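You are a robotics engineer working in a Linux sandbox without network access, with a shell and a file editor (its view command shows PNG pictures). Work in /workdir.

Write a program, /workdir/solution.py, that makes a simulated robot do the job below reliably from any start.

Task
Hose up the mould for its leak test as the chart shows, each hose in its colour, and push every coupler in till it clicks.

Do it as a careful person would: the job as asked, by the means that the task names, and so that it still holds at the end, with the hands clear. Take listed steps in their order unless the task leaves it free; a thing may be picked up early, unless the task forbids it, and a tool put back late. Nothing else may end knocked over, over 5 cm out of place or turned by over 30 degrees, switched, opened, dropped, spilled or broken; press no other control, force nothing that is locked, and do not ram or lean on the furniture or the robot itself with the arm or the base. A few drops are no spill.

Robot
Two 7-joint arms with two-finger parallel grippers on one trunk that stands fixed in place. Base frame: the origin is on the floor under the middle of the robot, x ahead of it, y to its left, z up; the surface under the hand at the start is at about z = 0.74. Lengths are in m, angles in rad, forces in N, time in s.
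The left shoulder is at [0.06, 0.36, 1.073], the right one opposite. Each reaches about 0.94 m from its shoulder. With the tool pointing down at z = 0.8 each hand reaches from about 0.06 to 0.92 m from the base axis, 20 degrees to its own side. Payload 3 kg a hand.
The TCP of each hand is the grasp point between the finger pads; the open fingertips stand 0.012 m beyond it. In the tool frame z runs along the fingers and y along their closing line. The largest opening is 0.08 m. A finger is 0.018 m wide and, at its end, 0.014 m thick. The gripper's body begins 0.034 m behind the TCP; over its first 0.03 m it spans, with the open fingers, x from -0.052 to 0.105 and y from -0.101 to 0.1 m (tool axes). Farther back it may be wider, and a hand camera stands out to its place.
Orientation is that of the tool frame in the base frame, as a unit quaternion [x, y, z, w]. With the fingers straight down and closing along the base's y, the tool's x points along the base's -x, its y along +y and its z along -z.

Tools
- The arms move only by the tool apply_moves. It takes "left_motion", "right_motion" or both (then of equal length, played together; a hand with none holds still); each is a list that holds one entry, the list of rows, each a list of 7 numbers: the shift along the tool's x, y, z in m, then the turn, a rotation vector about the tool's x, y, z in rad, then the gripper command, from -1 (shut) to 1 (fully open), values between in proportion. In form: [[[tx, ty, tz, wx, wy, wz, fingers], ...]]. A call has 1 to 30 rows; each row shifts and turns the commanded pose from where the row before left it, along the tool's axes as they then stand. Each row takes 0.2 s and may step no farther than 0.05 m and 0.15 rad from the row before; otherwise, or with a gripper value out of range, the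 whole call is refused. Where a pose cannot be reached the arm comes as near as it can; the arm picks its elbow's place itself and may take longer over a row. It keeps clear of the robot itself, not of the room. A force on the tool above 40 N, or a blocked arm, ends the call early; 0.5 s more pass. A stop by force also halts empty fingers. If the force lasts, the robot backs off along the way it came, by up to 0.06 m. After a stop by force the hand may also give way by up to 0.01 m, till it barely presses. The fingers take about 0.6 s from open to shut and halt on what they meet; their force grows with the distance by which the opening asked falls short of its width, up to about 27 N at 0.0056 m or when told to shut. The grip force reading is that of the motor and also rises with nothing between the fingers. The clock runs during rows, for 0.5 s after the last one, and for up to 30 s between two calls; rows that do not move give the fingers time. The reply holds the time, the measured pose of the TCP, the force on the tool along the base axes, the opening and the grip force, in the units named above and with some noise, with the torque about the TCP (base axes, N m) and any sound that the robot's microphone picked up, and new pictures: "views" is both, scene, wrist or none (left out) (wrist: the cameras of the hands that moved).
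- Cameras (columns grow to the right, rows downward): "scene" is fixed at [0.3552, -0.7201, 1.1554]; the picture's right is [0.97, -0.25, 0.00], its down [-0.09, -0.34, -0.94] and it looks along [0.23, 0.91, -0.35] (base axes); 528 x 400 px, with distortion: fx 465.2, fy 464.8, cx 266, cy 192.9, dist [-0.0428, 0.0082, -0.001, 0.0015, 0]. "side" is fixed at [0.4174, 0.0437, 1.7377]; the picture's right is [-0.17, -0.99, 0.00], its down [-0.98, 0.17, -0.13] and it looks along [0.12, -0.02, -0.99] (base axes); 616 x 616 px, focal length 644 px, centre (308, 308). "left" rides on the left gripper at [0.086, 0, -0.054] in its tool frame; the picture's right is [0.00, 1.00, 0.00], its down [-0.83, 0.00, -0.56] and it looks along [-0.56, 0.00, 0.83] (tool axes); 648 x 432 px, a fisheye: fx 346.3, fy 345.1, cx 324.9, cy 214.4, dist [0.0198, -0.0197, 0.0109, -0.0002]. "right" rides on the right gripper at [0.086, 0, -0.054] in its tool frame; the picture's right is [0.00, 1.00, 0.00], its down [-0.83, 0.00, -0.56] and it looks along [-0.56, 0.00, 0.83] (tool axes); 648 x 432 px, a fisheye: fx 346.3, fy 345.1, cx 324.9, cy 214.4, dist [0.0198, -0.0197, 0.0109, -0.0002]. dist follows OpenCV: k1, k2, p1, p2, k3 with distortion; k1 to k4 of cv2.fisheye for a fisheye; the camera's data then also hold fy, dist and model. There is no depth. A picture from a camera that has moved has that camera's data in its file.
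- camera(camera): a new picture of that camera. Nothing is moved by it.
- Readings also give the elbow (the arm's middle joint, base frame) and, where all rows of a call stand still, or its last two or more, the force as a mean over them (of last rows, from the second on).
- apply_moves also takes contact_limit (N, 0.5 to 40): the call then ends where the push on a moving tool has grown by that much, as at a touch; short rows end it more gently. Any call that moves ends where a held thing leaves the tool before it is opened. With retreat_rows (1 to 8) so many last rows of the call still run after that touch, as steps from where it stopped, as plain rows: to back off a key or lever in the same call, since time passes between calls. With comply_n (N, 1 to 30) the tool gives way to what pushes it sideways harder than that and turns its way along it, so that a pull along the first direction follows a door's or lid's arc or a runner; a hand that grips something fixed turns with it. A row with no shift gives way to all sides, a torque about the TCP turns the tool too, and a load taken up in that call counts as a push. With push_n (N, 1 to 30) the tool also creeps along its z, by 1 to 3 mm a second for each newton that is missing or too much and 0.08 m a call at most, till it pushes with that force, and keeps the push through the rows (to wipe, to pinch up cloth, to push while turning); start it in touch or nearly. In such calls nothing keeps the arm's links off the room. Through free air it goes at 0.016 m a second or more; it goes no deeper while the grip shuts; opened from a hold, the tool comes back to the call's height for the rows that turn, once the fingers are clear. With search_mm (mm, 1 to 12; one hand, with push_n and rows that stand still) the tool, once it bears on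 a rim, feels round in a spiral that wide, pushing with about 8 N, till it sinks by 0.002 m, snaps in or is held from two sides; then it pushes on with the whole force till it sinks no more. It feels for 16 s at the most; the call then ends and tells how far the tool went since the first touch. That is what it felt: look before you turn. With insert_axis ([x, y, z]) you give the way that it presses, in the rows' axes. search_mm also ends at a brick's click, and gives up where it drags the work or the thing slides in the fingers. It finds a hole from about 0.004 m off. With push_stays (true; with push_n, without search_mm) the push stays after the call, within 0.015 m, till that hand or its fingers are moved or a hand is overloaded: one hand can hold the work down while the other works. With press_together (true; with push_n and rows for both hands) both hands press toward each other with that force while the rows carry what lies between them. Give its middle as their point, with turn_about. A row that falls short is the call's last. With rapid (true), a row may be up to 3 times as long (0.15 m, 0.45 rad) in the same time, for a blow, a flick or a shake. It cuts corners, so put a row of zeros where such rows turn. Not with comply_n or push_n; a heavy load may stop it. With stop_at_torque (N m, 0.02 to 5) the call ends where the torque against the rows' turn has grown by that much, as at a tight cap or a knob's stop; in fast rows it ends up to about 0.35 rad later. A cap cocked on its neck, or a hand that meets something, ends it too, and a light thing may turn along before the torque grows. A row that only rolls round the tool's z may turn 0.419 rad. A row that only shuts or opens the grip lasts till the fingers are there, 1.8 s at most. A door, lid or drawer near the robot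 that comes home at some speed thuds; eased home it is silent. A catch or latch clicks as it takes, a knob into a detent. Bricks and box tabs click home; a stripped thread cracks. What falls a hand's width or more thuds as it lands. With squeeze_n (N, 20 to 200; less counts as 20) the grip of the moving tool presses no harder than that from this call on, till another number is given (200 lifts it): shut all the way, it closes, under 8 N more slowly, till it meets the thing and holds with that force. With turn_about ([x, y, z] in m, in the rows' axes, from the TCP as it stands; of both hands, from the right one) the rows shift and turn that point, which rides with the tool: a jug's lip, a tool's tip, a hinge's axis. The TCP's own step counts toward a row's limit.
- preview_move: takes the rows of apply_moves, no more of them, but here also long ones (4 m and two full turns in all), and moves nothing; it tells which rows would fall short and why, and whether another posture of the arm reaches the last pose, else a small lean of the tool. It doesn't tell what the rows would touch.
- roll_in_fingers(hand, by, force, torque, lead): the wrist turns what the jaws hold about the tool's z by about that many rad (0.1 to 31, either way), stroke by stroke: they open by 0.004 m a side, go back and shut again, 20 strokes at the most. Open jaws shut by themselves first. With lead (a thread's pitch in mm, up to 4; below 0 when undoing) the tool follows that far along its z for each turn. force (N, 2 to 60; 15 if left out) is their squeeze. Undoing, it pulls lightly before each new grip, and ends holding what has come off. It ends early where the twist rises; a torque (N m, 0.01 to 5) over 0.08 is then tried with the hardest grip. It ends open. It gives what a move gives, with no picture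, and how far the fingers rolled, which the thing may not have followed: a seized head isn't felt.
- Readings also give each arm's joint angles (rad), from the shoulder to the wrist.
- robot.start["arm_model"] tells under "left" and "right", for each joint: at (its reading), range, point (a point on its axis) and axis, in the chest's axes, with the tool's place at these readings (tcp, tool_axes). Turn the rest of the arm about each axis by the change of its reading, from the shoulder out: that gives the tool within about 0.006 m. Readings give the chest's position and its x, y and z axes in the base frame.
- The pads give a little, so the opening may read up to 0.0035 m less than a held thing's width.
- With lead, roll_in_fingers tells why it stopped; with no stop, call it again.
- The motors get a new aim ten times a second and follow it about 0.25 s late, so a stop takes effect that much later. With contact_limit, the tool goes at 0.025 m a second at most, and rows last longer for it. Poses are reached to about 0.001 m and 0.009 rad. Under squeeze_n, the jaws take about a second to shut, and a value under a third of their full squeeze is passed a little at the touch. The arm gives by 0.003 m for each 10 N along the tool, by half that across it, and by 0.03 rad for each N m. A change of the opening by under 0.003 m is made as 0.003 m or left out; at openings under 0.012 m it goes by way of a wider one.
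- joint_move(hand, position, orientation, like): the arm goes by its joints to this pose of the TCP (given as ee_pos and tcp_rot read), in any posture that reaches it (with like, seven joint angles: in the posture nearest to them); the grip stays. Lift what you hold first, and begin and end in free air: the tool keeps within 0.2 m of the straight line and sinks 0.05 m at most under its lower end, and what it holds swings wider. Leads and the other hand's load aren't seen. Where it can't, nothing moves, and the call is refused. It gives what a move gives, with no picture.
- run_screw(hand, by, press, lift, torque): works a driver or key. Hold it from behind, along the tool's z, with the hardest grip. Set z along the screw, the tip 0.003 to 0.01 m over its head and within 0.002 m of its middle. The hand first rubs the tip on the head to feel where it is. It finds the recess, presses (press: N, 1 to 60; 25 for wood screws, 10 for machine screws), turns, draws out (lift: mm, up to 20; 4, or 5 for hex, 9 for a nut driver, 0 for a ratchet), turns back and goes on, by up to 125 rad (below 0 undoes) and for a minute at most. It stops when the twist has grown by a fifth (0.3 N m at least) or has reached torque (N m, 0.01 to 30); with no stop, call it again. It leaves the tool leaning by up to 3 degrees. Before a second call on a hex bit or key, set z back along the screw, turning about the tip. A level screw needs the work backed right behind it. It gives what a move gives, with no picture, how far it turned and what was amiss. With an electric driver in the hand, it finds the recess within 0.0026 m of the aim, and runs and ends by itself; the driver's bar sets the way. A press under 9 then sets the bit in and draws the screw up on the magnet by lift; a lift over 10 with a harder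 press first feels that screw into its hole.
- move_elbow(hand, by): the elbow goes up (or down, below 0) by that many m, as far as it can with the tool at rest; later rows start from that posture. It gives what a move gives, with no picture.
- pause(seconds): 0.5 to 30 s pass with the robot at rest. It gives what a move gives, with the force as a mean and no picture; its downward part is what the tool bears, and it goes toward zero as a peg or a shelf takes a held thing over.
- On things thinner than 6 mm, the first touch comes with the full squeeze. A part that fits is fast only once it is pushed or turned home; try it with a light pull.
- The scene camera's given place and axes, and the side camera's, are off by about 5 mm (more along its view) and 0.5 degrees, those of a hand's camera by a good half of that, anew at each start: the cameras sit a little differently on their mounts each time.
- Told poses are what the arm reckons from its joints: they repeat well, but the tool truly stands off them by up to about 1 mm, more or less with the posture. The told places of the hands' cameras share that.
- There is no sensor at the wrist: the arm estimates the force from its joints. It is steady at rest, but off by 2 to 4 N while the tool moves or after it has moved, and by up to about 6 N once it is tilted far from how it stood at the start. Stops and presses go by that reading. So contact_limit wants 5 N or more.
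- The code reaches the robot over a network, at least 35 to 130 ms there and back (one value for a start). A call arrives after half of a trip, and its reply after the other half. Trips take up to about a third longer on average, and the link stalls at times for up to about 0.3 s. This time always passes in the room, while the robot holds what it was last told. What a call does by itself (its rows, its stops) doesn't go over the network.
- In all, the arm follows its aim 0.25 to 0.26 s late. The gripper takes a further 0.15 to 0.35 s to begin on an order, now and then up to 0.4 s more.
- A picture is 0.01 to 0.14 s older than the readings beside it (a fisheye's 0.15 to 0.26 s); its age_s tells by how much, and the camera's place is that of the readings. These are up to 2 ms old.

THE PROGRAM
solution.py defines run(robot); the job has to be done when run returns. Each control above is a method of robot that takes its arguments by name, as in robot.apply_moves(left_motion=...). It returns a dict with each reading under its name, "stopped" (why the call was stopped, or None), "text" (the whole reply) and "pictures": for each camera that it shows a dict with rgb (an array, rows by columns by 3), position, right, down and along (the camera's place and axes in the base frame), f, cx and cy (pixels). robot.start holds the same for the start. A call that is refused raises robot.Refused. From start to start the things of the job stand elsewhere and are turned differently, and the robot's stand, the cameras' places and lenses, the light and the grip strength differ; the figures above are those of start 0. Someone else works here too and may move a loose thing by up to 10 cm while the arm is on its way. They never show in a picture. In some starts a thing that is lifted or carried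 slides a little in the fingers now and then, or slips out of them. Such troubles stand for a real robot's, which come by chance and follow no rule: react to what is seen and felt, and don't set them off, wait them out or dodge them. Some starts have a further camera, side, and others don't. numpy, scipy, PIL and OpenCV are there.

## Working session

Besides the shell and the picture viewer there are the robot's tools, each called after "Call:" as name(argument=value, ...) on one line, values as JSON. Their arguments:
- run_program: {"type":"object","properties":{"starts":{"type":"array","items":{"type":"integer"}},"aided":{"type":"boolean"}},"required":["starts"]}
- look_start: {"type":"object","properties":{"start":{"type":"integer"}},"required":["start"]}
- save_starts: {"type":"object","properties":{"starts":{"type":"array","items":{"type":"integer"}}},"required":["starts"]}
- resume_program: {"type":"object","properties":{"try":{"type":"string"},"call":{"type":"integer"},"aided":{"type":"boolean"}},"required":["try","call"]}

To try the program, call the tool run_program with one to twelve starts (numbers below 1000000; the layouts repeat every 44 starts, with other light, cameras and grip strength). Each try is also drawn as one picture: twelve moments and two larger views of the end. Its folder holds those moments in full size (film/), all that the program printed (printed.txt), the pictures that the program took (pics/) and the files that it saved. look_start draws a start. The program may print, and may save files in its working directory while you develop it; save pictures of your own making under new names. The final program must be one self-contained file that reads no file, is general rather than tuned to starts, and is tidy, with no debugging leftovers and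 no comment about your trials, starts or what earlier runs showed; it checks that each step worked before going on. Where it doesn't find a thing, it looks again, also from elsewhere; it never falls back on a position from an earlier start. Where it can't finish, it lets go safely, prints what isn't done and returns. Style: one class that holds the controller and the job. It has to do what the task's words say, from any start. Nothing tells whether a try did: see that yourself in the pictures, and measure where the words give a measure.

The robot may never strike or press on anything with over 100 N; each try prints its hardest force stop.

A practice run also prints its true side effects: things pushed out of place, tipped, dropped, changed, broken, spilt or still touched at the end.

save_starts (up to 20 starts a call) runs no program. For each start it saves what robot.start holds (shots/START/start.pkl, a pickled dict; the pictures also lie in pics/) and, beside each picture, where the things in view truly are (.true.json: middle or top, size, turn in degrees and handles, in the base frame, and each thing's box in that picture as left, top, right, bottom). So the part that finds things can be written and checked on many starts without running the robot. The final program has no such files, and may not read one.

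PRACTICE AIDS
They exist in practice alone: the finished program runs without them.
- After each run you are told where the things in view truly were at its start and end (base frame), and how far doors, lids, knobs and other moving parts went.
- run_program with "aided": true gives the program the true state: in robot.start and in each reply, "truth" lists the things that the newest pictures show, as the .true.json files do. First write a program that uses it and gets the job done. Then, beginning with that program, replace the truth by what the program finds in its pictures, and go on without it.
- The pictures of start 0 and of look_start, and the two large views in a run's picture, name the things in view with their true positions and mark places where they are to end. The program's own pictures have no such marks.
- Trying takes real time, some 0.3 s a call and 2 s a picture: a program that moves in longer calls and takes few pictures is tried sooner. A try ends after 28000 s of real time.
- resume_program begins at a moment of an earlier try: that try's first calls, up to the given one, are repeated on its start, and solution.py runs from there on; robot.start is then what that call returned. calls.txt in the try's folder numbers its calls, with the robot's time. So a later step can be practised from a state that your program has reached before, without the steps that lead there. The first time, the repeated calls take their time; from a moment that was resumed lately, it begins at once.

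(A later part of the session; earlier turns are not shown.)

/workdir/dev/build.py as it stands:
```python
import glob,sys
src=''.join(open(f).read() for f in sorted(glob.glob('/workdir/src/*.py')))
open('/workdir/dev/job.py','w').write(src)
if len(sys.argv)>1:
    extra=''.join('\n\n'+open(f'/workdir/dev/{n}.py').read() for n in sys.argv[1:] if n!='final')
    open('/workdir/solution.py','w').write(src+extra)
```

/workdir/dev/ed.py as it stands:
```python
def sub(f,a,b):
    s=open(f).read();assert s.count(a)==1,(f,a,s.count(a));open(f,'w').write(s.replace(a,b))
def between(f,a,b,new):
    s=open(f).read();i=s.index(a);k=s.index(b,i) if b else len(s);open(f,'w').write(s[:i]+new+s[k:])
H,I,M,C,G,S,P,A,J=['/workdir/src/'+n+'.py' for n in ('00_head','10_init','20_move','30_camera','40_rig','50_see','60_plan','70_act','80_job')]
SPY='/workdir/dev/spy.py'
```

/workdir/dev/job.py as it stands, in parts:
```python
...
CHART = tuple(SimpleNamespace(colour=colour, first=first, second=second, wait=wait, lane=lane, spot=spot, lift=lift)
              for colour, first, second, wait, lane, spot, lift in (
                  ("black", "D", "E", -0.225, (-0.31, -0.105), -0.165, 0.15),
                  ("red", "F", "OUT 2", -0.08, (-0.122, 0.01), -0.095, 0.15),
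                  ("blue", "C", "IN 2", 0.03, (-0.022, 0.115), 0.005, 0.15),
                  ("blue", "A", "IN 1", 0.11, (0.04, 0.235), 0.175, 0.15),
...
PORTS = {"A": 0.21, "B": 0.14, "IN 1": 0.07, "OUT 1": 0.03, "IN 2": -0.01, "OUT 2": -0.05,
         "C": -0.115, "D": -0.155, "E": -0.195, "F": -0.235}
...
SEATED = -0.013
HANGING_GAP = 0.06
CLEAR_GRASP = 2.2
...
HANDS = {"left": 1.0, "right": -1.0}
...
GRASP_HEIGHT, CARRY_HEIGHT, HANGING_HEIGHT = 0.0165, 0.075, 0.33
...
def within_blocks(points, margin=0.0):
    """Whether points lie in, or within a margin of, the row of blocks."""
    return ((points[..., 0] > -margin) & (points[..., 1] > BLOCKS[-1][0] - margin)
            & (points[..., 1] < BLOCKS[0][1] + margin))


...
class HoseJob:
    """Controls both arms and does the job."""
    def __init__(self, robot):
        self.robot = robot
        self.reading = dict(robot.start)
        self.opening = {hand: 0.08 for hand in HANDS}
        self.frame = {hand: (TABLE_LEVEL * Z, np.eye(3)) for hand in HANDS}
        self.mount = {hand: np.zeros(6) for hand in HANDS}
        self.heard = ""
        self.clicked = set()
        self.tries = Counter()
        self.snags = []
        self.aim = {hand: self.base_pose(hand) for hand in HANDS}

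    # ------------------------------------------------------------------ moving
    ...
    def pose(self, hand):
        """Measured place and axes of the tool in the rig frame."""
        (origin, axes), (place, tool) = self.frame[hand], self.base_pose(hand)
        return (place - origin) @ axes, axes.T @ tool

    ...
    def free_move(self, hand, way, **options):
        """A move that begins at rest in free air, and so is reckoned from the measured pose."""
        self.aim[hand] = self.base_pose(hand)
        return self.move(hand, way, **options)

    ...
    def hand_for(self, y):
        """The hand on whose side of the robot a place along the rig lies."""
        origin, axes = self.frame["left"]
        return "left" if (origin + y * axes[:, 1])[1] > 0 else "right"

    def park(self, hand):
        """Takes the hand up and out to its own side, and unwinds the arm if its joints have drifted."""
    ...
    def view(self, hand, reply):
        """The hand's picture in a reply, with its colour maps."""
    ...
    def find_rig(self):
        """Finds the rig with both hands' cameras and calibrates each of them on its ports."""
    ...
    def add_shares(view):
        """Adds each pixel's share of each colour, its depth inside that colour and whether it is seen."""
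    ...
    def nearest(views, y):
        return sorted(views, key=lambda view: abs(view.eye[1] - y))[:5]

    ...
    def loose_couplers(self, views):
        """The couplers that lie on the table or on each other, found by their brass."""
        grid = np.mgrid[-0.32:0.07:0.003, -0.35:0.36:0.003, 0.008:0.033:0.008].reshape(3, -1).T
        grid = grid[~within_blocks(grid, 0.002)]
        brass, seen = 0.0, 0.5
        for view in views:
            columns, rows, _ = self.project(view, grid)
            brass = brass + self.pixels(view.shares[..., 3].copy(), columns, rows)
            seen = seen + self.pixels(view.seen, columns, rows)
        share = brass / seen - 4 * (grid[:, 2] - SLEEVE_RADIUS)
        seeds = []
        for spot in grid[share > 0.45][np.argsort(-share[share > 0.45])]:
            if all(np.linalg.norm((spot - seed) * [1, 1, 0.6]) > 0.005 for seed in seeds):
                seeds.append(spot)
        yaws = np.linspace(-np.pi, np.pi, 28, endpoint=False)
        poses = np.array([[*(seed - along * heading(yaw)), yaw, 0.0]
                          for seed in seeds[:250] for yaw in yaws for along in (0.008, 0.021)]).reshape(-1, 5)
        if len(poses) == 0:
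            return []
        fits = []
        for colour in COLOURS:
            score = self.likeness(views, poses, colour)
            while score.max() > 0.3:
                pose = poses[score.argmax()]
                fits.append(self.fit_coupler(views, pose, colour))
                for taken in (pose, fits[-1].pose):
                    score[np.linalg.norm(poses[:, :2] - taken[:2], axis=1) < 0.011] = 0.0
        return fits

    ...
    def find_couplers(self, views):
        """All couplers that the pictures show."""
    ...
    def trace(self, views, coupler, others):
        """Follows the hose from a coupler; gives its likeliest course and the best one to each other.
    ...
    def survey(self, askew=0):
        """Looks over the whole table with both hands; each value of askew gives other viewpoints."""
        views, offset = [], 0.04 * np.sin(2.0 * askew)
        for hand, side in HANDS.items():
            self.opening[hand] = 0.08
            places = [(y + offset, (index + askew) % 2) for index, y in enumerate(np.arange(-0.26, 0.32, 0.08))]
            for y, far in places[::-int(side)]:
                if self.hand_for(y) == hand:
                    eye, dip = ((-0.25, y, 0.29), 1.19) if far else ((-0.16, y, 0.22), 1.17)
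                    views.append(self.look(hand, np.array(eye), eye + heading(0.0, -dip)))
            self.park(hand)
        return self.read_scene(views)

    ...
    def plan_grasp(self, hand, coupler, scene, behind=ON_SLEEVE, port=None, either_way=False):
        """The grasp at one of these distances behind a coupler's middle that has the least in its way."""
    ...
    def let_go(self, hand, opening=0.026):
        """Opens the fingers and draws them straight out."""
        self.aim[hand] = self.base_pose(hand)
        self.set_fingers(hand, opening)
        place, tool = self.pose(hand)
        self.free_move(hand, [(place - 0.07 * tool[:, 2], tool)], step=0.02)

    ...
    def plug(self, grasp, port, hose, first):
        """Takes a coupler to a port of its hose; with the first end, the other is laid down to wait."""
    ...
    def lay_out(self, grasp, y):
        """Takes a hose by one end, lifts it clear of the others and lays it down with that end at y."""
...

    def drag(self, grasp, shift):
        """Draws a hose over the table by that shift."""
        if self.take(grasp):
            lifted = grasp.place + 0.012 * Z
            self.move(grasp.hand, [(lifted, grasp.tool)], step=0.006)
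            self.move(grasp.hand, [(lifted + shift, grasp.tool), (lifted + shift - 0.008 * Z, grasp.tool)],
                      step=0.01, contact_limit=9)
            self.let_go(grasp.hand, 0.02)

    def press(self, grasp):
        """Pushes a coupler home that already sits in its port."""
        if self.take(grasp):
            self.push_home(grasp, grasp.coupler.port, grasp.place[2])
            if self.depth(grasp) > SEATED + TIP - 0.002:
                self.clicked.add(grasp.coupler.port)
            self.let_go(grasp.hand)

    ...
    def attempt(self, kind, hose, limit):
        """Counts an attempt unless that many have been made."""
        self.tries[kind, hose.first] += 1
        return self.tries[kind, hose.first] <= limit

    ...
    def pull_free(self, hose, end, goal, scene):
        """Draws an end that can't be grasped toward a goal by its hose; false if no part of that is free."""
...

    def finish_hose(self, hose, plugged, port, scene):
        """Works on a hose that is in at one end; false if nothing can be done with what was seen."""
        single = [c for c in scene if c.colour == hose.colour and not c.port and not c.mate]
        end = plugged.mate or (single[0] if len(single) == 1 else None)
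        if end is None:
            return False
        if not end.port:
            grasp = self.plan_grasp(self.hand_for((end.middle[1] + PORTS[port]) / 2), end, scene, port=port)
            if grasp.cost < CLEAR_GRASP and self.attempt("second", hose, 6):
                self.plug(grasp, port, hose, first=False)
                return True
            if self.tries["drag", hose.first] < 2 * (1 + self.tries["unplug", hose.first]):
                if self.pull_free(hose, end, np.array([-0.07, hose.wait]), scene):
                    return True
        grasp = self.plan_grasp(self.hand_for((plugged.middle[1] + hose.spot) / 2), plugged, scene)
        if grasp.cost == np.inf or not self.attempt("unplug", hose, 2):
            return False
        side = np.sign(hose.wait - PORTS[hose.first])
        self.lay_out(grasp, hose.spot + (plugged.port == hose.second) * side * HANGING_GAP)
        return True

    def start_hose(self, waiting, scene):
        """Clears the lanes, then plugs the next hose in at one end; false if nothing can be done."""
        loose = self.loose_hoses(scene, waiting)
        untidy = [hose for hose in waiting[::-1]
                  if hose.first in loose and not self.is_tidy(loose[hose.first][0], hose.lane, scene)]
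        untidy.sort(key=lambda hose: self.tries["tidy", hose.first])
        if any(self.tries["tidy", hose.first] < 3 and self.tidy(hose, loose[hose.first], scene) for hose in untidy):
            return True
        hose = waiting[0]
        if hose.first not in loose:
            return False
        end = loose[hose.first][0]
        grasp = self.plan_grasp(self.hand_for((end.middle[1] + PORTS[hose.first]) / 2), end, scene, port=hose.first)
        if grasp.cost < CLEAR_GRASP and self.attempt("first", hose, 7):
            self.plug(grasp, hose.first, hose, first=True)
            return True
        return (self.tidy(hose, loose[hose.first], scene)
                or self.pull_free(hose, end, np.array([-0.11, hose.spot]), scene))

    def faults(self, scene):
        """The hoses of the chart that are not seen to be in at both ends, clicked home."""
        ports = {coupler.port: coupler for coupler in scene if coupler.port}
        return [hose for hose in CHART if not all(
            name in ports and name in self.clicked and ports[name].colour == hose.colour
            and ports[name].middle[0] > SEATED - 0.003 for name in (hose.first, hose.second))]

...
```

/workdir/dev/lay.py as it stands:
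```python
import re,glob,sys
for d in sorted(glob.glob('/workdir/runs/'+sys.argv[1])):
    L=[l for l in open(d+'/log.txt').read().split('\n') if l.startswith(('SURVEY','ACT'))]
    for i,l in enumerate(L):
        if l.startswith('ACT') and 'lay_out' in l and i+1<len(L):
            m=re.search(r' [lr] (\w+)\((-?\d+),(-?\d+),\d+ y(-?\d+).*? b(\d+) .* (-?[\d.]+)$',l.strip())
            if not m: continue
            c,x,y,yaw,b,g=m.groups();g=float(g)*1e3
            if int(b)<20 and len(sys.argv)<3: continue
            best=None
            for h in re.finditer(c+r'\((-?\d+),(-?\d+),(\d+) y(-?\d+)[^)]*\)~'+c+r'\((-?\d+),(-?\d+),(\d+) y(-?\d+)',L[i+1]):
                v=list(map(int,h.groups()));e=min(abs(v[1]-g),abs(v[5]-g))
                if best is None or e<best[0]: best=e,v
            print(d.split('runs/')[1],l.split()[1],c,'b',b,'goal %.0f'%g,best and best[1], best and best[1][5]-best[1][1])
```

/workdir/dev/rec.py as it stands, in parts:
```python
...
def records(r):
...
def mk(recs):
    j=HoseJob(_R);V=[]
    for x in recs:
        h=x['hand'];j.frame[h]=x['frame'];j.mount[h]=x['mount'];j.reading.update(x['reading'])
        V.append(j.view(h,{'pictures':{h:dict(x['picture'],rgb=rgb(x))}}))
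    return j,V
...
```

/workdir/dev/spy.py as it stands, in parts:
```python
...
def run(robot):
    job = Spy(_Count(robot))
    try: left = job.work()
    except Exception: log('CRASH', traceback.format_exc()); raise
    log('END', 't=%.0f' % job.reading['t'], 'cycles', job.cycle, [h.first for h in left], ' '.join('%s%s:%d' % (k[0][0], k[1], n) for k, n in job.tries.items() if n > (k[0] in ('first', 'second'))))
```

View /workdir/tmp/a.png

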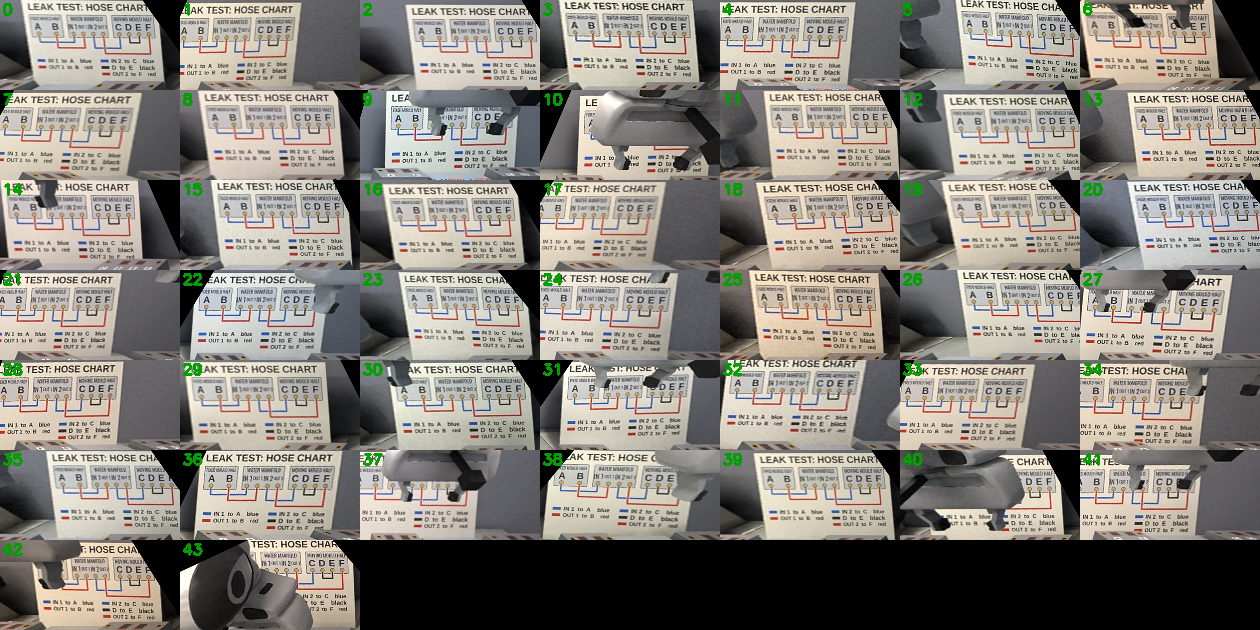

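```bash
cd /workdir/dev && python3 - <<'E'
from ed import *
sub(S,'''        grid = np.mgrid[-0.32:0.07:0.003, -0.35:0.36:0.003, 0.008:0.033:0.008].reshape(3, -1).T
''','''        left = max(view.eye[1] for view in views) + 0.06
        grid = np.mgrid[-0.32:0.07:0.003, -0.35:left:0.003, 0.008:0.033:0.008].reshape(3, -1).T
''')
sub(S,'''        views, offset = [], 0.04 * np.sin(2.0 * askew)
        for hand, side in HANDS.items():
            self.opening[hand] = 0.08
            places = [(y + offset, (index + askew) % 2) for index, y in enumerate(np.arange(-0.26, 0.32, 0.08))]
''','''        first = -0.26 + 0.04 * np.sin(2.0 * askew)
        views, places = [], [(first + 0.08 * index, (index + askew) % 2) for index in range(8 if askew < 2 else 9)]
        for hand, side in HANDS.items():
            self.opening[hand] = 0.08
''')
sub(A,'''    def drag(self, grasp, shift):''','''    def withdraw(self):
        """Lowers whatever a hand still holds till it rests, lets go of it and parks both hands."""
        for hand in HANDS:
            if self.opening[hand] == 0.0:
                place, tool = self.pose(hand)
                place[0] = min(place[0], -0.06)
                self.free_move(hand, [(place, tool), (np.append(place[:2], GRASP_HEIGHT), tool)],
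                               step=0.01, contact_limit=12)
                self.let_go(hand)
            self.park(hand)

    def drag(self, grasp, shift):''')
s=open(A).read();i=s.index('    def withdraw(');k=s.index('    def drag(');w=s[i:k];open(A,'w').write(s[:i]+s[k:].rstrip('\n')+'\n\n'+w)
between(J,'    def finish_hose(','    def start_hose(','''    def unplug(self, hose, plugged, scene):
        """Pulls a coupler out of its port and lays its hose out again; false if it can't be grasped."""
        grasp = self.plan_grasp(self.hand_for((plugged.middle[1] + hose.spot) / 2), plugged, scene)
        if grasp.cost == np.inf or not self.attempt("unplug", hose, 2):
            return False
        side = np.sign(hose.wait - PORTS[hose.first])
        self.lay_out(grasp, hose.spot + (plugged.port == hose.second) * side * HANGING_GAP)
        return True

    def finish_hose(self, hose, plugged, port, scene):
        """Works on a hose that is in at one end; false if nothing can be done with what was seen."""
        single = [c for c in scene if c.colour == hose.colour and not c.port and not c.mate]
        end = plugged.mate or (single[0] if len(single) == 1 else None)
        if end is None:
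            return False
        if not end.port:
            grasp = self.plan_grasp(self.hand_for((end.middle[1] + PORTS[port]) / 2), end, scene, port=port)
            if grasp.cost < CLEAR_GRASP and self.attempt("second", hose, 6):
                self.plug(grasp, port, hose, first=False)
                return True
            if self.tries["drag", hose.first] < 2 * (1 + self.tries["unplug", hose.first]):
                if self.pull_free(hose, end, np.array([-0.07, hose.wait]), scene):
                    return True
        return self.unplug(hose, plugged, scene)

''')
between(J,'    def faults(',None,'''    def is_home(self, coupler):
        """Whether a coupler in a port was heard to click and is seen to sit all the way in."""
        return coupler.port in self.clicked and coupler.middle[0] > SEATED - 0.003

    @staticmethod
    def in_ports(hose, scene):
        """The couplers in the ports of a hose of the chart, the one in its first port first."""
        return [coupler for name in (hose.first, hose.second) for coupler in scene if coupler.port == name]

    def is_done(self, hose, scene):
        """Whether both ports of a hose hold a coupler of its colour, home, and no trace leads elsewhere."""
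        ends = self.in_ports(hose, scene)
        return len(ends) == 2 and all(
            end.colour == hose.colour and self.is_home(end) and (end.mate is None or end.mate is other)
            for end, other in zip(ends, ends[::-1]))

    def step(self, scene, hoses, looks):
        """Does the next thing for these unfinished hoses, after that many looks; false if nothing can be done."""
        waiting = []
        for hose in hoses:
            ends = self.in_ports(hose, scene)
            for end in ends:
                if not self.is_home(end):
                    grasp = self.plan_grasp(self.hand_for(end.middle[1]), end, scene)
                    if grasp.cost < np.inf and self.attempt("press", hose, 4):
                        self.press(grasp)
                        return True
            if len(ends) == 2:
                return looks > 2 and self.unplug(hose, ends[1], scene)
            if len(ends) == 1:
                return self.finish_hose(hose, ends[0], hose.second if ends[0].port == hose.first else hose.first, scene)
            waiting.append(hose)
        return self.start_hose(waiting, scene)

    def work(self):
        """Looks and acts in turn till the job is seen to be done or nothing more can be done."""
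        looks, given_up = 0, []
        for _ in range(70):
            scene = self.survey(looks)
            looks += 1
            self.undone = [hose for hose in CHART if not self.is_done(hose, scene)]
            hoses = [hose for hose in self.undone if hose not in given_up]
            if not hoses:
                break
            snags = len(self.snags)
            if self.step(scene, hoses, looks):
                looks = 0
            elif looks == 4:
                looks, given_up = 0, given_up + hoses[:1]
            if len(self.snags) == snags:
                self.snags = []
            self.withdraw()

    def run(self):
        """Does the job and prints what is left undone."""
        try:
            if self.find_rig():
                self.work()
            else:
                print("The mould's ports were not found.")
        except self.robot.Refused as refusal:
            print(f"The robot refused a move: {refusal}")
        self.withdraw()
        for hose in self.undone:
            print(f"Not done: the {hose.colour} hose from {hose.first} to {hose.second}.")


def run(robot):
    HoseJob(robot).run()
''')
sub(I,'''        self.snags = []
''','''        self.snags = []
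        self.undone = list(CHART)
''')
sub(SPY,'''    try: left = job.work()
''','''    try: job.run(); left = job.undone
''')
E
python3 build.py spy; cat > t_wide.py <<'E'
from rec import *
import re
for d in sorted(glob.glob('/workdir/runs/020_*'))+glob.glob('/workdir/runs/018_*'):
    R=records(d);S=[x for x in R if x['tag']=='survey' and x['cycle']==2]
    j,V=mk(S);import copy
    fake=copy.copy(V[0]);V=[j.add_shares(v) for v in V];fake=j.add_shares(fake);fake.eye=np.array([-.2,.38,5.]);fake.seen=fake.seen*0;fake.shares=fake.shares*0
    C=j.find_couplers(V+[fake]);out=[]
    for c in C:
        if c.middle[1]>.335: out.append((c.colour,(c.middle*1e3).round().tolist(),round(c.score,2),j.trace(j.nearest(V,c.middle[1]),c,[])[0] is not None))
    print(d[-10:],len(C),out)
E
python3 t_wide.py
```

```text
20_start10 10 []
20_start15 10 []
20_start18 10 []
20_start19 11 [('red', [74.0, 430.0, 31.0], np.float64(0.43), True)]
20_start23 11 [('red', [83.0, 417.0, 33.0], np.float64(0.43), True)]
20_start27 11 [('red', [68.0, 429.0, 36.0], np.float64(0.43), True)]
20_start42 10 []
020_start8 10 []
018_start2 10 []
18_start21 10 []
18_start23 10 []
18_start13 11 [('red', [71.0, 430.0, 35.0], np.float64(0.44), True)]
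18_start25 10 []
018_start8 10 []
```

```bash
cd /workdir/dev && python3 - <<'E'
from ed import *
sub(S,'''        grid = grid[~within_blocks(grid, 0.002)]
''','''        grid = grid[~within_blocks(grid, 0.002) & (grid[:, 0] + grid[:, 1] < 0.41)]
''')
E
python3 build.py spy
```

```text
(no output)
```

Call:
run_program(starts=[55,56,58,60,61,64,66,68,70,72])

```text
start 55: the program ran to its end; ended at 680 s after 280 calls; force stops 0; side effects: none; picture: runs/024_start55/film.png
truly, at the start (base frame, m): blue hose middle [0.524, -0.067, 0.744]; blue coupler middle [0.635, -0.059, 0.748], turned -97.0 degrees; blue coupler middle [0.631, -0.101, 0.748], turned -97.0 degrees; blue hose middle [0.515, 0.03, 0.744]; blue coupler middle [0.625, 0.043, 0.748], turned -94.0 degrees; blue coupler middle [0.622, 0.001, 0.748], turned -94.0 degrees; red hose middle [0.577, 0.135, 0.744]; red coupler middle [0.686, 0.158, 0.748], turned -89.0 degrees; red coupler middle [0.686, 0.116, 0.748], turned -89.0 degrees; red hose middle [0.586, -0.163, 0.744]; red coupler middle [0.694, -0.19, 0.748], turned -115.0 degrees; red coupler middle [0.676, -0.228, 0.748], turned -115.0 degrees; black hose middle [0.598, -0.369, 0.744]; black coupler middle [0.693, -0.338, 0.748], turned -85.0 degrees; black coupler middle [0.697, -0.38, 0.748], turned -84.0 degrees; guide bush middle [0.67, 0.28, 0.753], turned -90.0 degrees
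truly, at the end (base frame, m): blue hose middle [0.621, -0.164, 0.771]; blue coupler middle [0.728, -0.11, 0.782], turned -90.0 degrees; blue coupler middle [0.728, -0.215, 0.782], turned -90.0 degrees; blue hose middle [0.624, 0.041, 0.767]; blue coupler middle [0.728, 0.11, 0.782], turned -89.0 degrees; blue coupler middle [0.728, -0.03, 0.782], turned -91.0 degrees; red hose middle [0.621, -0.016, 0.771]; red coupler middle [0.728, 0.04, 0.782], turned -90.0 degrees; red coupler middle [0.728, -0.07, 0.782], turned -90.0 degrees; red hose middle [0.628, -0.243, 0.771]; red coupler middle [0.728, -0.151, 0.782], turned -88.0 degrees; red coupler middle [0.728, -0.334, 0.782], turned -92.0 degrees; black hose middle [0.632, -0.273, 0.769]; black coupler middle [0.728, -0.255, 0.782], turned -90.0 degrees; black coupler middle [0.728, -0.295, 0.782], turned -90.0 degrees; sprue bush middle [0.598, 0.445, 0.759], turned -90.0 degrees

start 56: the program ran to its end; ended at 772 s after 319 calls; force stops 0; side effects: none; picture: runs/024_start56/film.png
truly, at the start (base frame, m): blue hose middle [0.628, -0.115, 0.744]; blue coupler middle [0.739, -0.107, 0.748], turned -97.0 degrees; blue coupler middle [0.734, -0.148, 0.748], turned -97.0 degrees; blue hose middle [0.611, -0.023, 0.744]; blue coupler middle [0.714, 0.019, 0.748], turned -79.0 degrees; blue coupler middle [0.722, -0.022, 0.748], turned -79.0 degrees; red hose middle [0.655, 0.216, 0.744]; red coupler middle [0.759, 0.177, 0.748], turned -121.0 degrees; red coupler middle [0.737, 0.141, 0.748], turned -121.0 degrees; red hose middle [0.621, -0.221, 0.744]; red coupler middle [0.728, -0.191, 0.748], turned -85.0 degrees; red coupler middle [0.732, -0.233, 0.748], turned -85.0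 degrees; black hose middle [0.584, -0.294, 0.744]; black coupler middle [0.684, -0.287, 0.748], turned -98.0 degrees; black coupler middle [0.678, -0.328, 0.748], turned -98.0 degrees; locating ring middle [0.575, 0.28, 0.745], turned -90.0 degrees
truly, at the end (base frame, m): blue hose middle [0.671, -0.163, 0.771]; blue coupler middle [0.778, -0.11, 0.782], turned -89.0 degrees; blue coupler middle [0.778, -0.215, 0.782], turned -90.0 degrees; blue hose middle [0.674, 0.041, 0.768]; blue coupler middle [0.778, 0.11, 0.782], turned -90.0 degrees; blue coupler middle [0.778, -0.03, 0.782], turned -90.0 degrees; red hose middle [0.671, -0.015, 0.77]; red coupler middle [0.778, 0.04, 0.782], turned -90.0 degrees; red coupler middle [0.778, -0.07, 0.782], turned -90.0 degrees; red hose middle [0.679, -0.243, 0.771]; red coupler middle [0.778, -0.15, 0.782], turned -89.0 degrees; red coupler middle [0.778, -0.334, 0.782], turned -91.0 degrees; black hose middle [0.682, -0.274, 0.767]; black coupler middle [0.777, -0.255, 0.782], turned -90.0 degrees; black coupler middle [0.778, -0.295, 0.782], turned -90.0 degrees; sprue bush middle [0.648, 0.445, 0.759], turned -90.0 degrees

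start 58: the program ran to its end; ended at 681 s after 280 calls; force stops 0; side effects: none; picture: runs/024_start58/film.png
truly, at the start (base frame, m): blue hose middle [0.488, 0.057, 0.744]; blue coupler middle [0.597, 0.031, 0.748], turned -114.0 degrees; blue coupler middle [0.58, -0.007, 0.748], turned -114.0 degrees; blue hose middle [0.506, 0.132, 0.744]; blue coupler middle [0.616, 0.149, 0.748], turned -92.0 degrees; blue coupler middle [0.615, 0.107, 0.748], turned -92.0 degrees; red hose middle [0.487, 0.268, 0.744]; red coupler middle [0.598, 0.262, 0.748], turned -104.0 degrees; red coupler middle [0.588, 0.221, 0.748], turned -104.0 degrees; red hose middle [0.507, -0.13, 0.744]; red coupler middle [0.617, -0.116, 0.748], turned -94.0 degrees; red coupler middle [0.614, -0.158, 0.748], turned -94.0 degrees; black hose middle [0.46, -0.249, 0.744]; black coupler middle [0.533, -0.185, 0.748], turned -61.0 degrees; black coupler middle [0.551, -0.207, 0.748], turned -55.0 degrees; guide bush middle [0.62, 0.38, 0.753], turned -90.0 degrees
truly, at the end (base frame, m): blue hose middle [0.571, -0.063, 0.77]; blue coupler middle [0.678, -0.01, 0.782], turned -90.0 degrees; blue coupler middle [0.678, -0.115, 0.782], turned -90.0 degrees; blue hose middle [0.574, 0.14, 0.766]; blue coupler middle [0.678, 0.21, 0.782], turned -89.0 degrees; blue coupler middle [0.678, 0.071, 0.782], turned -91.0 degrees; red hose middle [0.571, 0.085, 0.769]; red coupler middle [0.678, 0.14, 0.782], turned -90.0 degrees; red coupler middle [0.678, 0.03, 0.782], turned -90.0 degrees; red hose middle [0.579, -0.144, 0.771]; red coupler middle [0.678, -0.05, 0.782], turned -88.0 degrees; red coupler middle [0.678, -0.235, 0.782], turned -91.0 degrees; black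 hose middle [0.582, -0.174, 0.768]; black coupler middle [0.678, -0.155, 0.782], turned -90.0 degrees; black coupler middle [0.678, -0.195, 0.782], turned -90.0 degrees; guide bush middle [0.62, 0.44, 0.753], turned -90.0 degrees

start 60: the program ran to its end; ended at 790 s after 322 calls; force stops 0; side effects: none; picture: runs/024_start60/film.png
truly, at the start (base frame, m): blue hose middle [0.501, -0.019, 0.744]; blue coupler middle [0.6, 0.031, 0.748], turned -74.0 degrees; blue coupler middle [0.612, -0.009, 0.748], turned -74.0 degrees; blue hose middle [0.515, 0.074, 0.744]; blue coupler middle [0.615, 0.122, 0.748], turned -75.0 degrees; blue coupler middle [0.626, 0.082, 0.748], turned -75.0 degrees; red hose middle [0.507, 0.287, 0.744]; red coupler middle [0.612, 0.251, 0.748], turned -120.0 degrees; red coupler middle [0.591, 0.214, 0.748], turned -120.0 degrees; red hose middle [0.506, -0.164, 0.744]; red coupler middle [0.592, -0.094, 0.748], turned -62.0 degrees; red coupler middle [0.612, -0.131, 0.748], turned -62.0 degrees; black hose middle [0.486, -0.26, 0.744]; black coupler middle [0.558, -0.191, 0.748], turned -58.0 degrees; black coupler middle [0.58, -0.226, 0.748], turned -58.0 degrees; guide bush middle [0.62, 0.38, 0.753], turned -90.0 degrees
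truly, at the end (base frame, m): blue hose middle [0.57, -0.064, 0.772]; blue coupler middle [0.678, -0.01, 0.782], turned -90.0 degrees; blue coupler middle [0.678, -0.115, 0.782], turned -90.0 degrees; blue hose middle [0.574, 0.14, 0.768]; blue coupler middle [0.678, 0.21, 0.782], turned -89.0 degrees; blue coupler middle [0.678, 0.07, 0.782], turned -90.0 degrees; red hose middle [0.571, 0.085, 0.77]; red coupler middle [0.678, 0.14, 0.782], turned -90.0 degrees; red coupler middle [0.678, 0.03, 0.782], turned -90.0 degrees; red hose middle [0.579, -0.143, 0.772]; red coupler middle [0.678, -0.05, 0.782], turned -89.0 degrees; red coupler middle [0.678, -0.235, 0.782], turned -91.0 degrees; black hose middle [0.581, -0.174, 0.769]; black coupler middle [0.678, -0.155, 0.782], turned -90.0 degrees; black coupler middle [0.678, -0.195, 0.782], turned -90.0 degrees; guide bush middle [0.62, 0.44, 0.753], turned -90.0 degrees

start 61: the program ran to its end; ended at 791 s after 321 calls; force stops 0; side effects: none; picture: runs/024_start61/film.png
truly, at the start (base frame, m): blue hose middle [0.458, 0.01, 0.744]; blue coupler middle [0.569, 0.019, 0.748], turned -96.0 degrees; blue coupler middle [0.564, -0.023, 0.748], turned -96.0 degrees; blue hose middle [0.432, 0.13, 0.744]; blue coupler middle [0.538, 0.164, 0.748], turned -83.0 degrees; blue coupler middle [0.543, 0.123, 0.748], turned -83.0 degrees; red hose middle [0.444, 0.262, 0.744]; red coupler middle [0.555, 0.26, 0.748], turned -102.0 degrees; red coupler middle [0.546, 0.219, 0.748], turned -101.0 degrees; red hose middle [0.467, -0.133, 0.744]; red coupler middle [0.572, -0.095, 0.748], turned -81.0 degrees; red coupler middle [0.578, -0.137, 0.748], turned -81.0 degrees; black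 hose middle [0.448, -0.254, 0.744]; black coupler middle [0.542, -0.221, 0.748], turned -83.0 degrees; black coupler middle [0.547, -0.263, 0.748], turned -83.0 degrees; hose chart middle [0.824, 0.052, 0.883], turned -91.0 degrees
truly, at the end (base frame, m): blue hose middle [0.521, -0.063, 0.771]; blue coupler middle [0.628, -0.01, 0.782], turned -90.0 degrees; blue coupler middle [0.628, -0.115, 0.782], turned -90.0 degrees; blue hose middle [0.524, 0.14, 0.767]; blue coupler middle [0.628, 0.21, 0.782], turned -89.0 degrees; blue coupler middle [0.628, 0.07, 0.782], turned -90.0 degrees; red hose middle [0.521, 0.085, 0.771]; red coupler middle [0.628, 0.14, 0.782], turned -90.0 degrees; red coupler middle [0.628, 0.03, 0.782], turned -90.0 degrees; red hose middle [0.528, -0.143, 0.771]; red coupler middle [0.628, -0.05, 0.782], turned -89.0 degrees; red coupler middle [0.628, -0.234, 0.782], turned -92.0 degrees; black hose middle [0.532, -0.174, 0.768]; black coupler middle [0.628, -0.155, 0.782], turned -90.0 degrees; black coupler middle [0.628, -0.195, 0.782], turned -90.0 degrees; knurled nut middle [0.638, 0.44, 0.748], turned 90.0 degrees

start 64: the program ran to its end; ended at 806 s after 322 calls; force stops 0; side effects: none; picture: runs/024_start64/film.png
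truly, at the start (base frame, m): blue hose middle [0.607, 0.1, 0.747]; blue coupler middle [0.714, 0.076, 0.748], turned -112.0 degrees; blue coupler middle [0.705, 0.052, 0.748], turned -106.0 degrees; blue hose middle [0.653, 0.1, 0.751]; blue coupler middle [0.747, 0.155, 0.748], turned 127.0 degrees; blue coupler middle [0.755, 0.129, 0.75], turned 98.0 degrees; red hose middle [0.575, 0.312, 0.744]; red coupler middle [0.686, 0.313, 0.748], turned -101.0 degrees; red coupler middle [0.678, 0.272, 0.748], turned -101.0 degrees; red hose middle [0.571, -0.052, 0.744]; red coupler middle [0.674, -0.009, 0.748], turned -78.0 degrees; red coupler middle [0.682, -0.051, 0.748], turned -78.0 degrees; black hose middle [0.577, -0.194, 0.744]; black coupler middle [0.654, -0.13, 0.748], turned -62.0 degrees; black coupler middle [0.673, -0.168, 0.748], turned -62.0 degrees; locating ring middle [0.575, 0.43, 0.745], turned -90.0 degrees
truly, at the end (base frame, m): blue hose middle [0.671, -0.013, 0.77]; blue coupler middle [0.778, 0.04, 0.782], turned -90.0 degrees; blue coupler middle [0.778, -0.065, 0.781], turned -90.0 degrees; blue hose middle [0.674, 0.19, 0.772]; blue coupler middle [0.778, 0.121, 0.782], turned 90.0 degrees; blue coupler middle [0.778, 0.26, 0.782], turned 91.0 degrees; red hose middle [0.671, 0.135, 0.772]; red coupler middle [0.778, 0.19, 0.782], turned -90.0 degrees; red coupler middle [0.777, 0.08, 0.782], turned -90.0 degrees; red hose middle [0.678, -0.093, 0.769]; red coupler middle [0.778, 0.0, 0.782], turned -89.0 degrees; red coupler middle [0.777, -0.184, 0.782], turned -92.0 degrees; black hose middle [0.682, -0.124, 0.767]; black coupler middle [0.778, -0.105, 0.782], turned -90.0 degrees; black coupler middle [0.778, -0.145, 0.782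], turned -90.0 degrees; guide bush middle [0.72, 0.43, 0.753], turned -90.0 degrees

start 66: the program ran to its end; ended at 691 s after 291 calls; force stops 0; side effects: none; picture: runs/024_start66/film.png
truly, at the start (base frame, m): blue hose middle [0.615, -0.09, 0.744]; blue coupler middle [0.723, -0.065, 0.748], turned -88.0 degrees; blue coupler middle [0.725, -0.107, 0.748], turned -88.0 degrees; blue hose middle [0.633, -0.004, 0.744]; blue coupler middle [0.742, 0.019, 0.748], turned -89.0 degrees; blue coupler middle [0.743, -0.023, 0.748], turned -89.0 degrees; red hose middle [0.601, 0.073, 0.744]; red coupler middle [0.705, 0.111, 0.748], turned -81.0 degrees; red coupler middle [0.712, 0.069, 0.748], turned -81.0 degrees; red hose middle [0.634, -0.215, 0.744]; red coupler middle [0.741, -0.185, 0.748], turned -85.0 degrees; red coupler middle [0.744, -0.227, 0.748], turned -85.0 degrees; black hose middle [0.597, -0.338, 0.744]; black coupler middle [0.684, -0.29, 0.748], turned -73.0 degrees; black coupler middle [0.696, -0.33, 0.748], turned -73.0 degrees; locating ring middle [0.575, 0.28, 0.745], turned -90.0 degrees
truly, at the end (base frame, m): blue hose middle [0.671, -0.163, 0.77]; blue coupler middle [0.778, -0.11, 0.782], turned -90.0 degrees; blue coupler middle [0.778, -0.215, 0.782], turned -90.0 degrees; blue hose middle [0.674, 0.04, 0.766]; blue coupler middle [0.778, 0.11, 0.782], turned -89.0 degrees; blue coupler middle [0.778, -0.029, 0.782], turned -91.0 degrees; red hose middle [0.671, -0.015, 0.77]; red coupler middle [0.778, 0.04, 0.782], turned -90.0 degrees; red coupler middle [0.778, -0.069, 0.782], turned -91.0 degrees; red hose middle [0.679, -0.242, 0.77]; red coupler middle [0.778, -0.15, 0.782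], turned -89.0 degrees; red coupler middle [0.778, -0.334, 0.782], turned -91.0 degrees; black hose middle [0.682, -0.273, 0.767]; black coupler middle [0.778, -0.255, 0.782], turned -90.0 degrees; black coupler middle [0.778, -0.295, 0.782], turned -90.0 degrees; sprue bush middle [0.648, 0.445, 0.759], turned -90.0 degrees

start 68: the program ran to its end; ended at 809 s after 322 calls; force stops 0; side effects: none; picture: runs/024_start68/film.png
truly, at the start (base frame, m): blue hose middle [0.487, 0.017, 0.744]; blue coupler middle [0.579, 0.08, 0.748], turned -66.0 degrees; blue coupler middle [0.596, 0.042, 0.748], turned -66.0 degrees; blue hose middle [0.539, 0.18, 0.747]; blue coupler middle [0.648, 0.175, 0.748], turned -103.0 degrees; blue coupler middle [0.645, 0.148, 0.748], turned -97.0 degrees; red hose middle [0.514, 0.21, 0.746]; red coupler middle [0.594, 0.285, 0.748], turned -58.0 degrees; red coupler middle [0.614, 0.256, 0.748], turned -55.0 degrees; red hose middle [0.519, -0.092, 0.744]; red coupler middle [0.618, -0.042, 0.748], turned -74.0 degrees; red coupler middle [0.629, -0.082, 0.748], turned -74.0 degrees; black hose middle [0.528, -0.172, 0.744]; black coupler middle [0.624, -0.146, 0.748], turned -87.0 degrees; black coupler middle [0.626, -0.188, 0.748], turned -87.0 degrees; guide bush middle [0.62, 0.43, 0.753], turned -90.0 degrees
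truly, at the end (base frame, m): blue hose middle [0.571, -0.013, 0.771]; blue coupler middle [0.678, 0.04, 0.782], turned -90.0 degrees; blue coupler middle [0.678, -0.065, 0.782], turned -90.0 degrees; blue hose middle [0.574, 0.19, 0.772]; blue coupler middle [0.678, 0.12, 0.782], turned 89.0 degrees; blue coupler middle [0.677, 0.26, 0.782], turned 91.0 degrees; red hose middle [0.571, 0.135, 0.771]; red coupler middle [0.678, 0.19, 0.782], turned -90.0 degrees; red coupler middle [0.678, 0.08, 0.782], turned -90.0 degrees; red hose middle [0.579, -0.093, 0.77]; red coupler middle [0.678, 0.0, 0.782], turned -89.0 degrees; red coupler middle [0.678, -0.184, 0.782], turned -91.0 degrees; black hose middle [0.582, -0.124, 0.767]; black coupler middle [0.678, -0.105, 0.782], turned -90.0 degrees; black coupler middle [0.678, -0.145, 0.782], turned -90.0 degrees; guide bush middle [0.62, 0.43, 0.753], turned -90.0 degrees

start 70: the program ran to its end; ended at 820 s after 327 calls; force stops 0; side effects: none; picture: runs/024_start70/film.png
truly, at the start (base frame, m): blue hose middle [0.473, -0.052, 0.744]; blue coupler middle [0.574, -0.006, 0.748], turned -76.0 degrees; blue coupler middle [0.584, -0.047, 0.748], turned -76.0 degrees; blue hose middle [0.452, 0.092, 0.748]; blue coupler middle [0.564, 0.096, 0.749], turned -100.0 degrees; blue coupler middle [0.554, 0.041, 0.749], turned -106.0 degrees; red hose middle [0.494, 0.106, 0.749]; red coupler middle [0.581, 0.172, 0.748], turned -64.0 degrees; red coupler middle [0.594, 0.152, 0.748], turned -54.0 degrees; red hose middle [0.408, -0.162, 0.744]; red coupler middle [0.518, -0.143, 0.748], turned -91.0 degrees; red coupler middle [0.517, -0.185, 0.748], turned -91.0 degrees; black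 hose middle [0.42, -0.242, 0.744]; black coupler middle [0.519, -0.238, 0.748], turned -99.0 degrees; black coupler middle [0.513, -0.279, 0.748], turned -99.0 degrees; guide bush middle [0.57, 0.33, 0.753], turned -90.0 degrees
truly, at the end (base frame, m): blue hose middle [0.521, -0.114, 0.771]; blue coupler middle [0.628, -0.06, 0.782], turned -90.0 degrees; blue coupler middle [0.628, -0.165, 0.782], turned -90.0 degrees; blue hose middle [0.524, 0.089, 0.773]; blue coupler middle [0.628, 0.02, 0.782], turned 90.0 degrees; blue coupler middle [0.628, 0.16, 0.782], turned 91.0 degrees; red hose middle [0.521, 0.035, 0.772]; red coupler middle [0.628, 0.09, 0.782], turned -90.0 degrees; red coupler middle [0.628, -0.02, 0.782], turned -90.0 degrees; red hose middle [0.529, -0.193, 0.77]; red coupler middle [0.628, -0.1, 0.782], turned -89.0 degrees; red coupler middle [0.628, -0.284, 0.782], turned -91.0 degrees; black hose middle [0.532, -0.223, 0.767]; black coupler middle [0.628, -0.205, 0.782], turned -90.0 degrees; black coupler middle [0.628, -0.245, 0.782], turned -90.0 degrees; mould leaflet middle [0.793, 0.525, 0.873], turned -90.0 degrees

start 72: the program ran to its end; ended at 1124 s after 454 calls; force stops 0; side effects: none; picture: runs/024_start72/film.png
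truly, at the start (base frame, m): blue hose middle [0.618, 0.094, 0.751]; blue coupler middle [0.711, 0.141, 0.75], turned 124.0 degrees; blue coupler middle [0.726, 0.11, 0.748], turned 93.0 degrees; blue hose middle [0.579, 0.238, 0.744]; blue coupler middle [0.69, 0.243, 0.748], turned -98.0 degrees; blue coupler middle [0.684, 0.201, 0.748], turned -98.0 degrees; red hose middle [0.607, 0.335, 0.744]; red coupler middle [0.707, 0.383, 0.748], turned -75.0 degrees; red coupler middle [0.718, 0.342, 0.748], turned -75.0 degrees; red hose middle [0.568, 0.072, 0.748]; red coupler middle [0.666, 0.024, 0.749], turned -127.0 degrees; red coupler middle [0.651, -0.001, 0.748], turned -120.0 degrees; black hose middle [0.598, -0.126, 0.744]; black coupler middle [0.685, -0.076, 0.748], turned -72.0 degrees; black coupler middle [0.698, -0.116, 0.748], turned -72.0 degrees; locating ring middle [0.575, 0.48, 0.745], turned -90.0 degrees
truly, at the end (base frame, m): blue hose middle [0.674, 0.24, 0.767]; blue coupler middle [0.778, 0.31, 0.782], turned -89.0 degrees; blue coupler middle [0.778, 0.17, 0.782], turned -90.0 degrees; blue hose middle [0.671, 0.038, 0.776]; blue coupler middle [0.778, -0.015, 0.782], turned 90.0 degrees; blue coupler middle [0.778, 0.09, 0.782], turned 91.0 degrees; red hose middle [0.671, 0.185, 0.769]; red coupler middle [0.778, 0.24, 0.782], turned -90.0 degrees; red coupler middle [0.778, 0.13, 0.782], turned -90.0 degrees; red hose middle [0.678, -0.042, 0.771]; red coupler middle [0.778, 0.05, 0.782], turned -89.0 degrees; red coupler middle [0.778, -0.134, 0.782], turned -91.0 degrees; black hose middle [0.682, -0.074, 0.768]; black coupler middle [0.778, -0.055, 0.782], turned -90.0 degrees; black coupler middle [0.778, -0.095, 0.782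], turned -90.0 degrees; guide bush middle [0.72, 0.48, 0.753], turned -90.0 degrees
```

```bash
cd /workdir/dev; python3 sum.py '024_*'; python3 lay.py '024_*'
```

```text
55: j l1r l2r D' E' F'' OUT2' C' IN2''j A''' IN1' OUT1''' B''j  => t=680 cycles 13 []
56: j l1r l2b l3b l4r D'' E' F'j OUT2'j C'' IN2'' A'' IN1'' OUT1' B''  => t=772 cycles 15 []
58: j l1r l2r D''j E' F'j OUT2'j C'' IN2'' A'' IN1' OUT1' B''j  => t=681 cycles 13 []
60: j l1r l2b l3b l4r D''j E' F'j OUT2''j C'' IN2'' A''j IN1' OUT1' B''j  => t=790 cycles 15 []
61: jj l1r l2b l3r D'j E' F''j OUT2'j C'' IN2'j A*stop**thud*!s A''j IN1'' OUT1'' B''j  => t=791 cycles 15 []
64:  l1bh l2r l3r D'' E' F'' OUT2' l8bh C'' IN2'' A''' IN1' OUT1''''''' B'  => t=806 cycles 15 []
66:  l1r l2r D'' E'' F''j OUT2''j C'' IN2'' A'' IN1' OUT1'''''''''''' B''  => t=690 cycles 13 []
68: jj l1r l2bh l3b l4r D'' E'j F'' OUT2''' C'' IN2' A''j IN1' OUT1'' B'j  => t=809 cycles 15 []
70: jj l1rh l2bh l3b l4rj D''j E'' F''j OUT2'j C' IN2'j A''j IN1''j OUT1''j B''  => t=820 cycles 15 []
72:  l1r l2bh l3rh l4b l5bhj l6bh l7bh l8bh D'' E'' F'' OUT2'' l13bh C'' IN2''. l17bhj A''' IN1'' OUT1''' B''  => t=1124 cycles 22 []
024_start64 1 blu b 131 goal 115 [-88, 142, 8, 8, -91, 174, 8, 5] 32
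024_start64 8 blu b 59 goal 5 [-89, 4, 8, -2, -85, 52, 8, -3] 48
024_start68 2 blu b 104 goal 115 [-90, 125, 9, 4, -92, 167, 9, 4] 42
024_start70 1 red b 59 goal 310 [-84, 259, 8, -1, -89, 310, 8, 1] 51
024_start70 2 blu b 104 goal 175 [-77, 104, 8, -5, -83, 187, 8, 12] 83
024_start72 2 blu b 104 goal 65 [-86, 9, 8, -4, -89, 66, 8, 2] 57
024_start72 3 red b 50 goal -95 [-91, -96, 8, -3, -89, -53, 8, -5] 43
024_start72 5 blu b 41 goal 115 [-85, 81, 8, -3, -87, 114, 8, -7] 33
024_start72 6 blu b 41 goal 65 [-95, 21, 8, -28, -88, 57, 8, 4] 36
024_start72 7 blu b 122 goal 175 [-90, 131, 8, 0, -92, 151, 8, -12] 20
024_start72 8 blu b 122 goal 5 [-96, 13, 8, 18, -99, 31, 8, 9] 18
024_start72 13 blu b 77 goal 5 [-87, -4, 8, -9, -79, 58, 9, -1] 62
024_start72 17 blu b 77 goal 175 [-84, 126, 8, 6, -92, 185, 8, 9] 59
```

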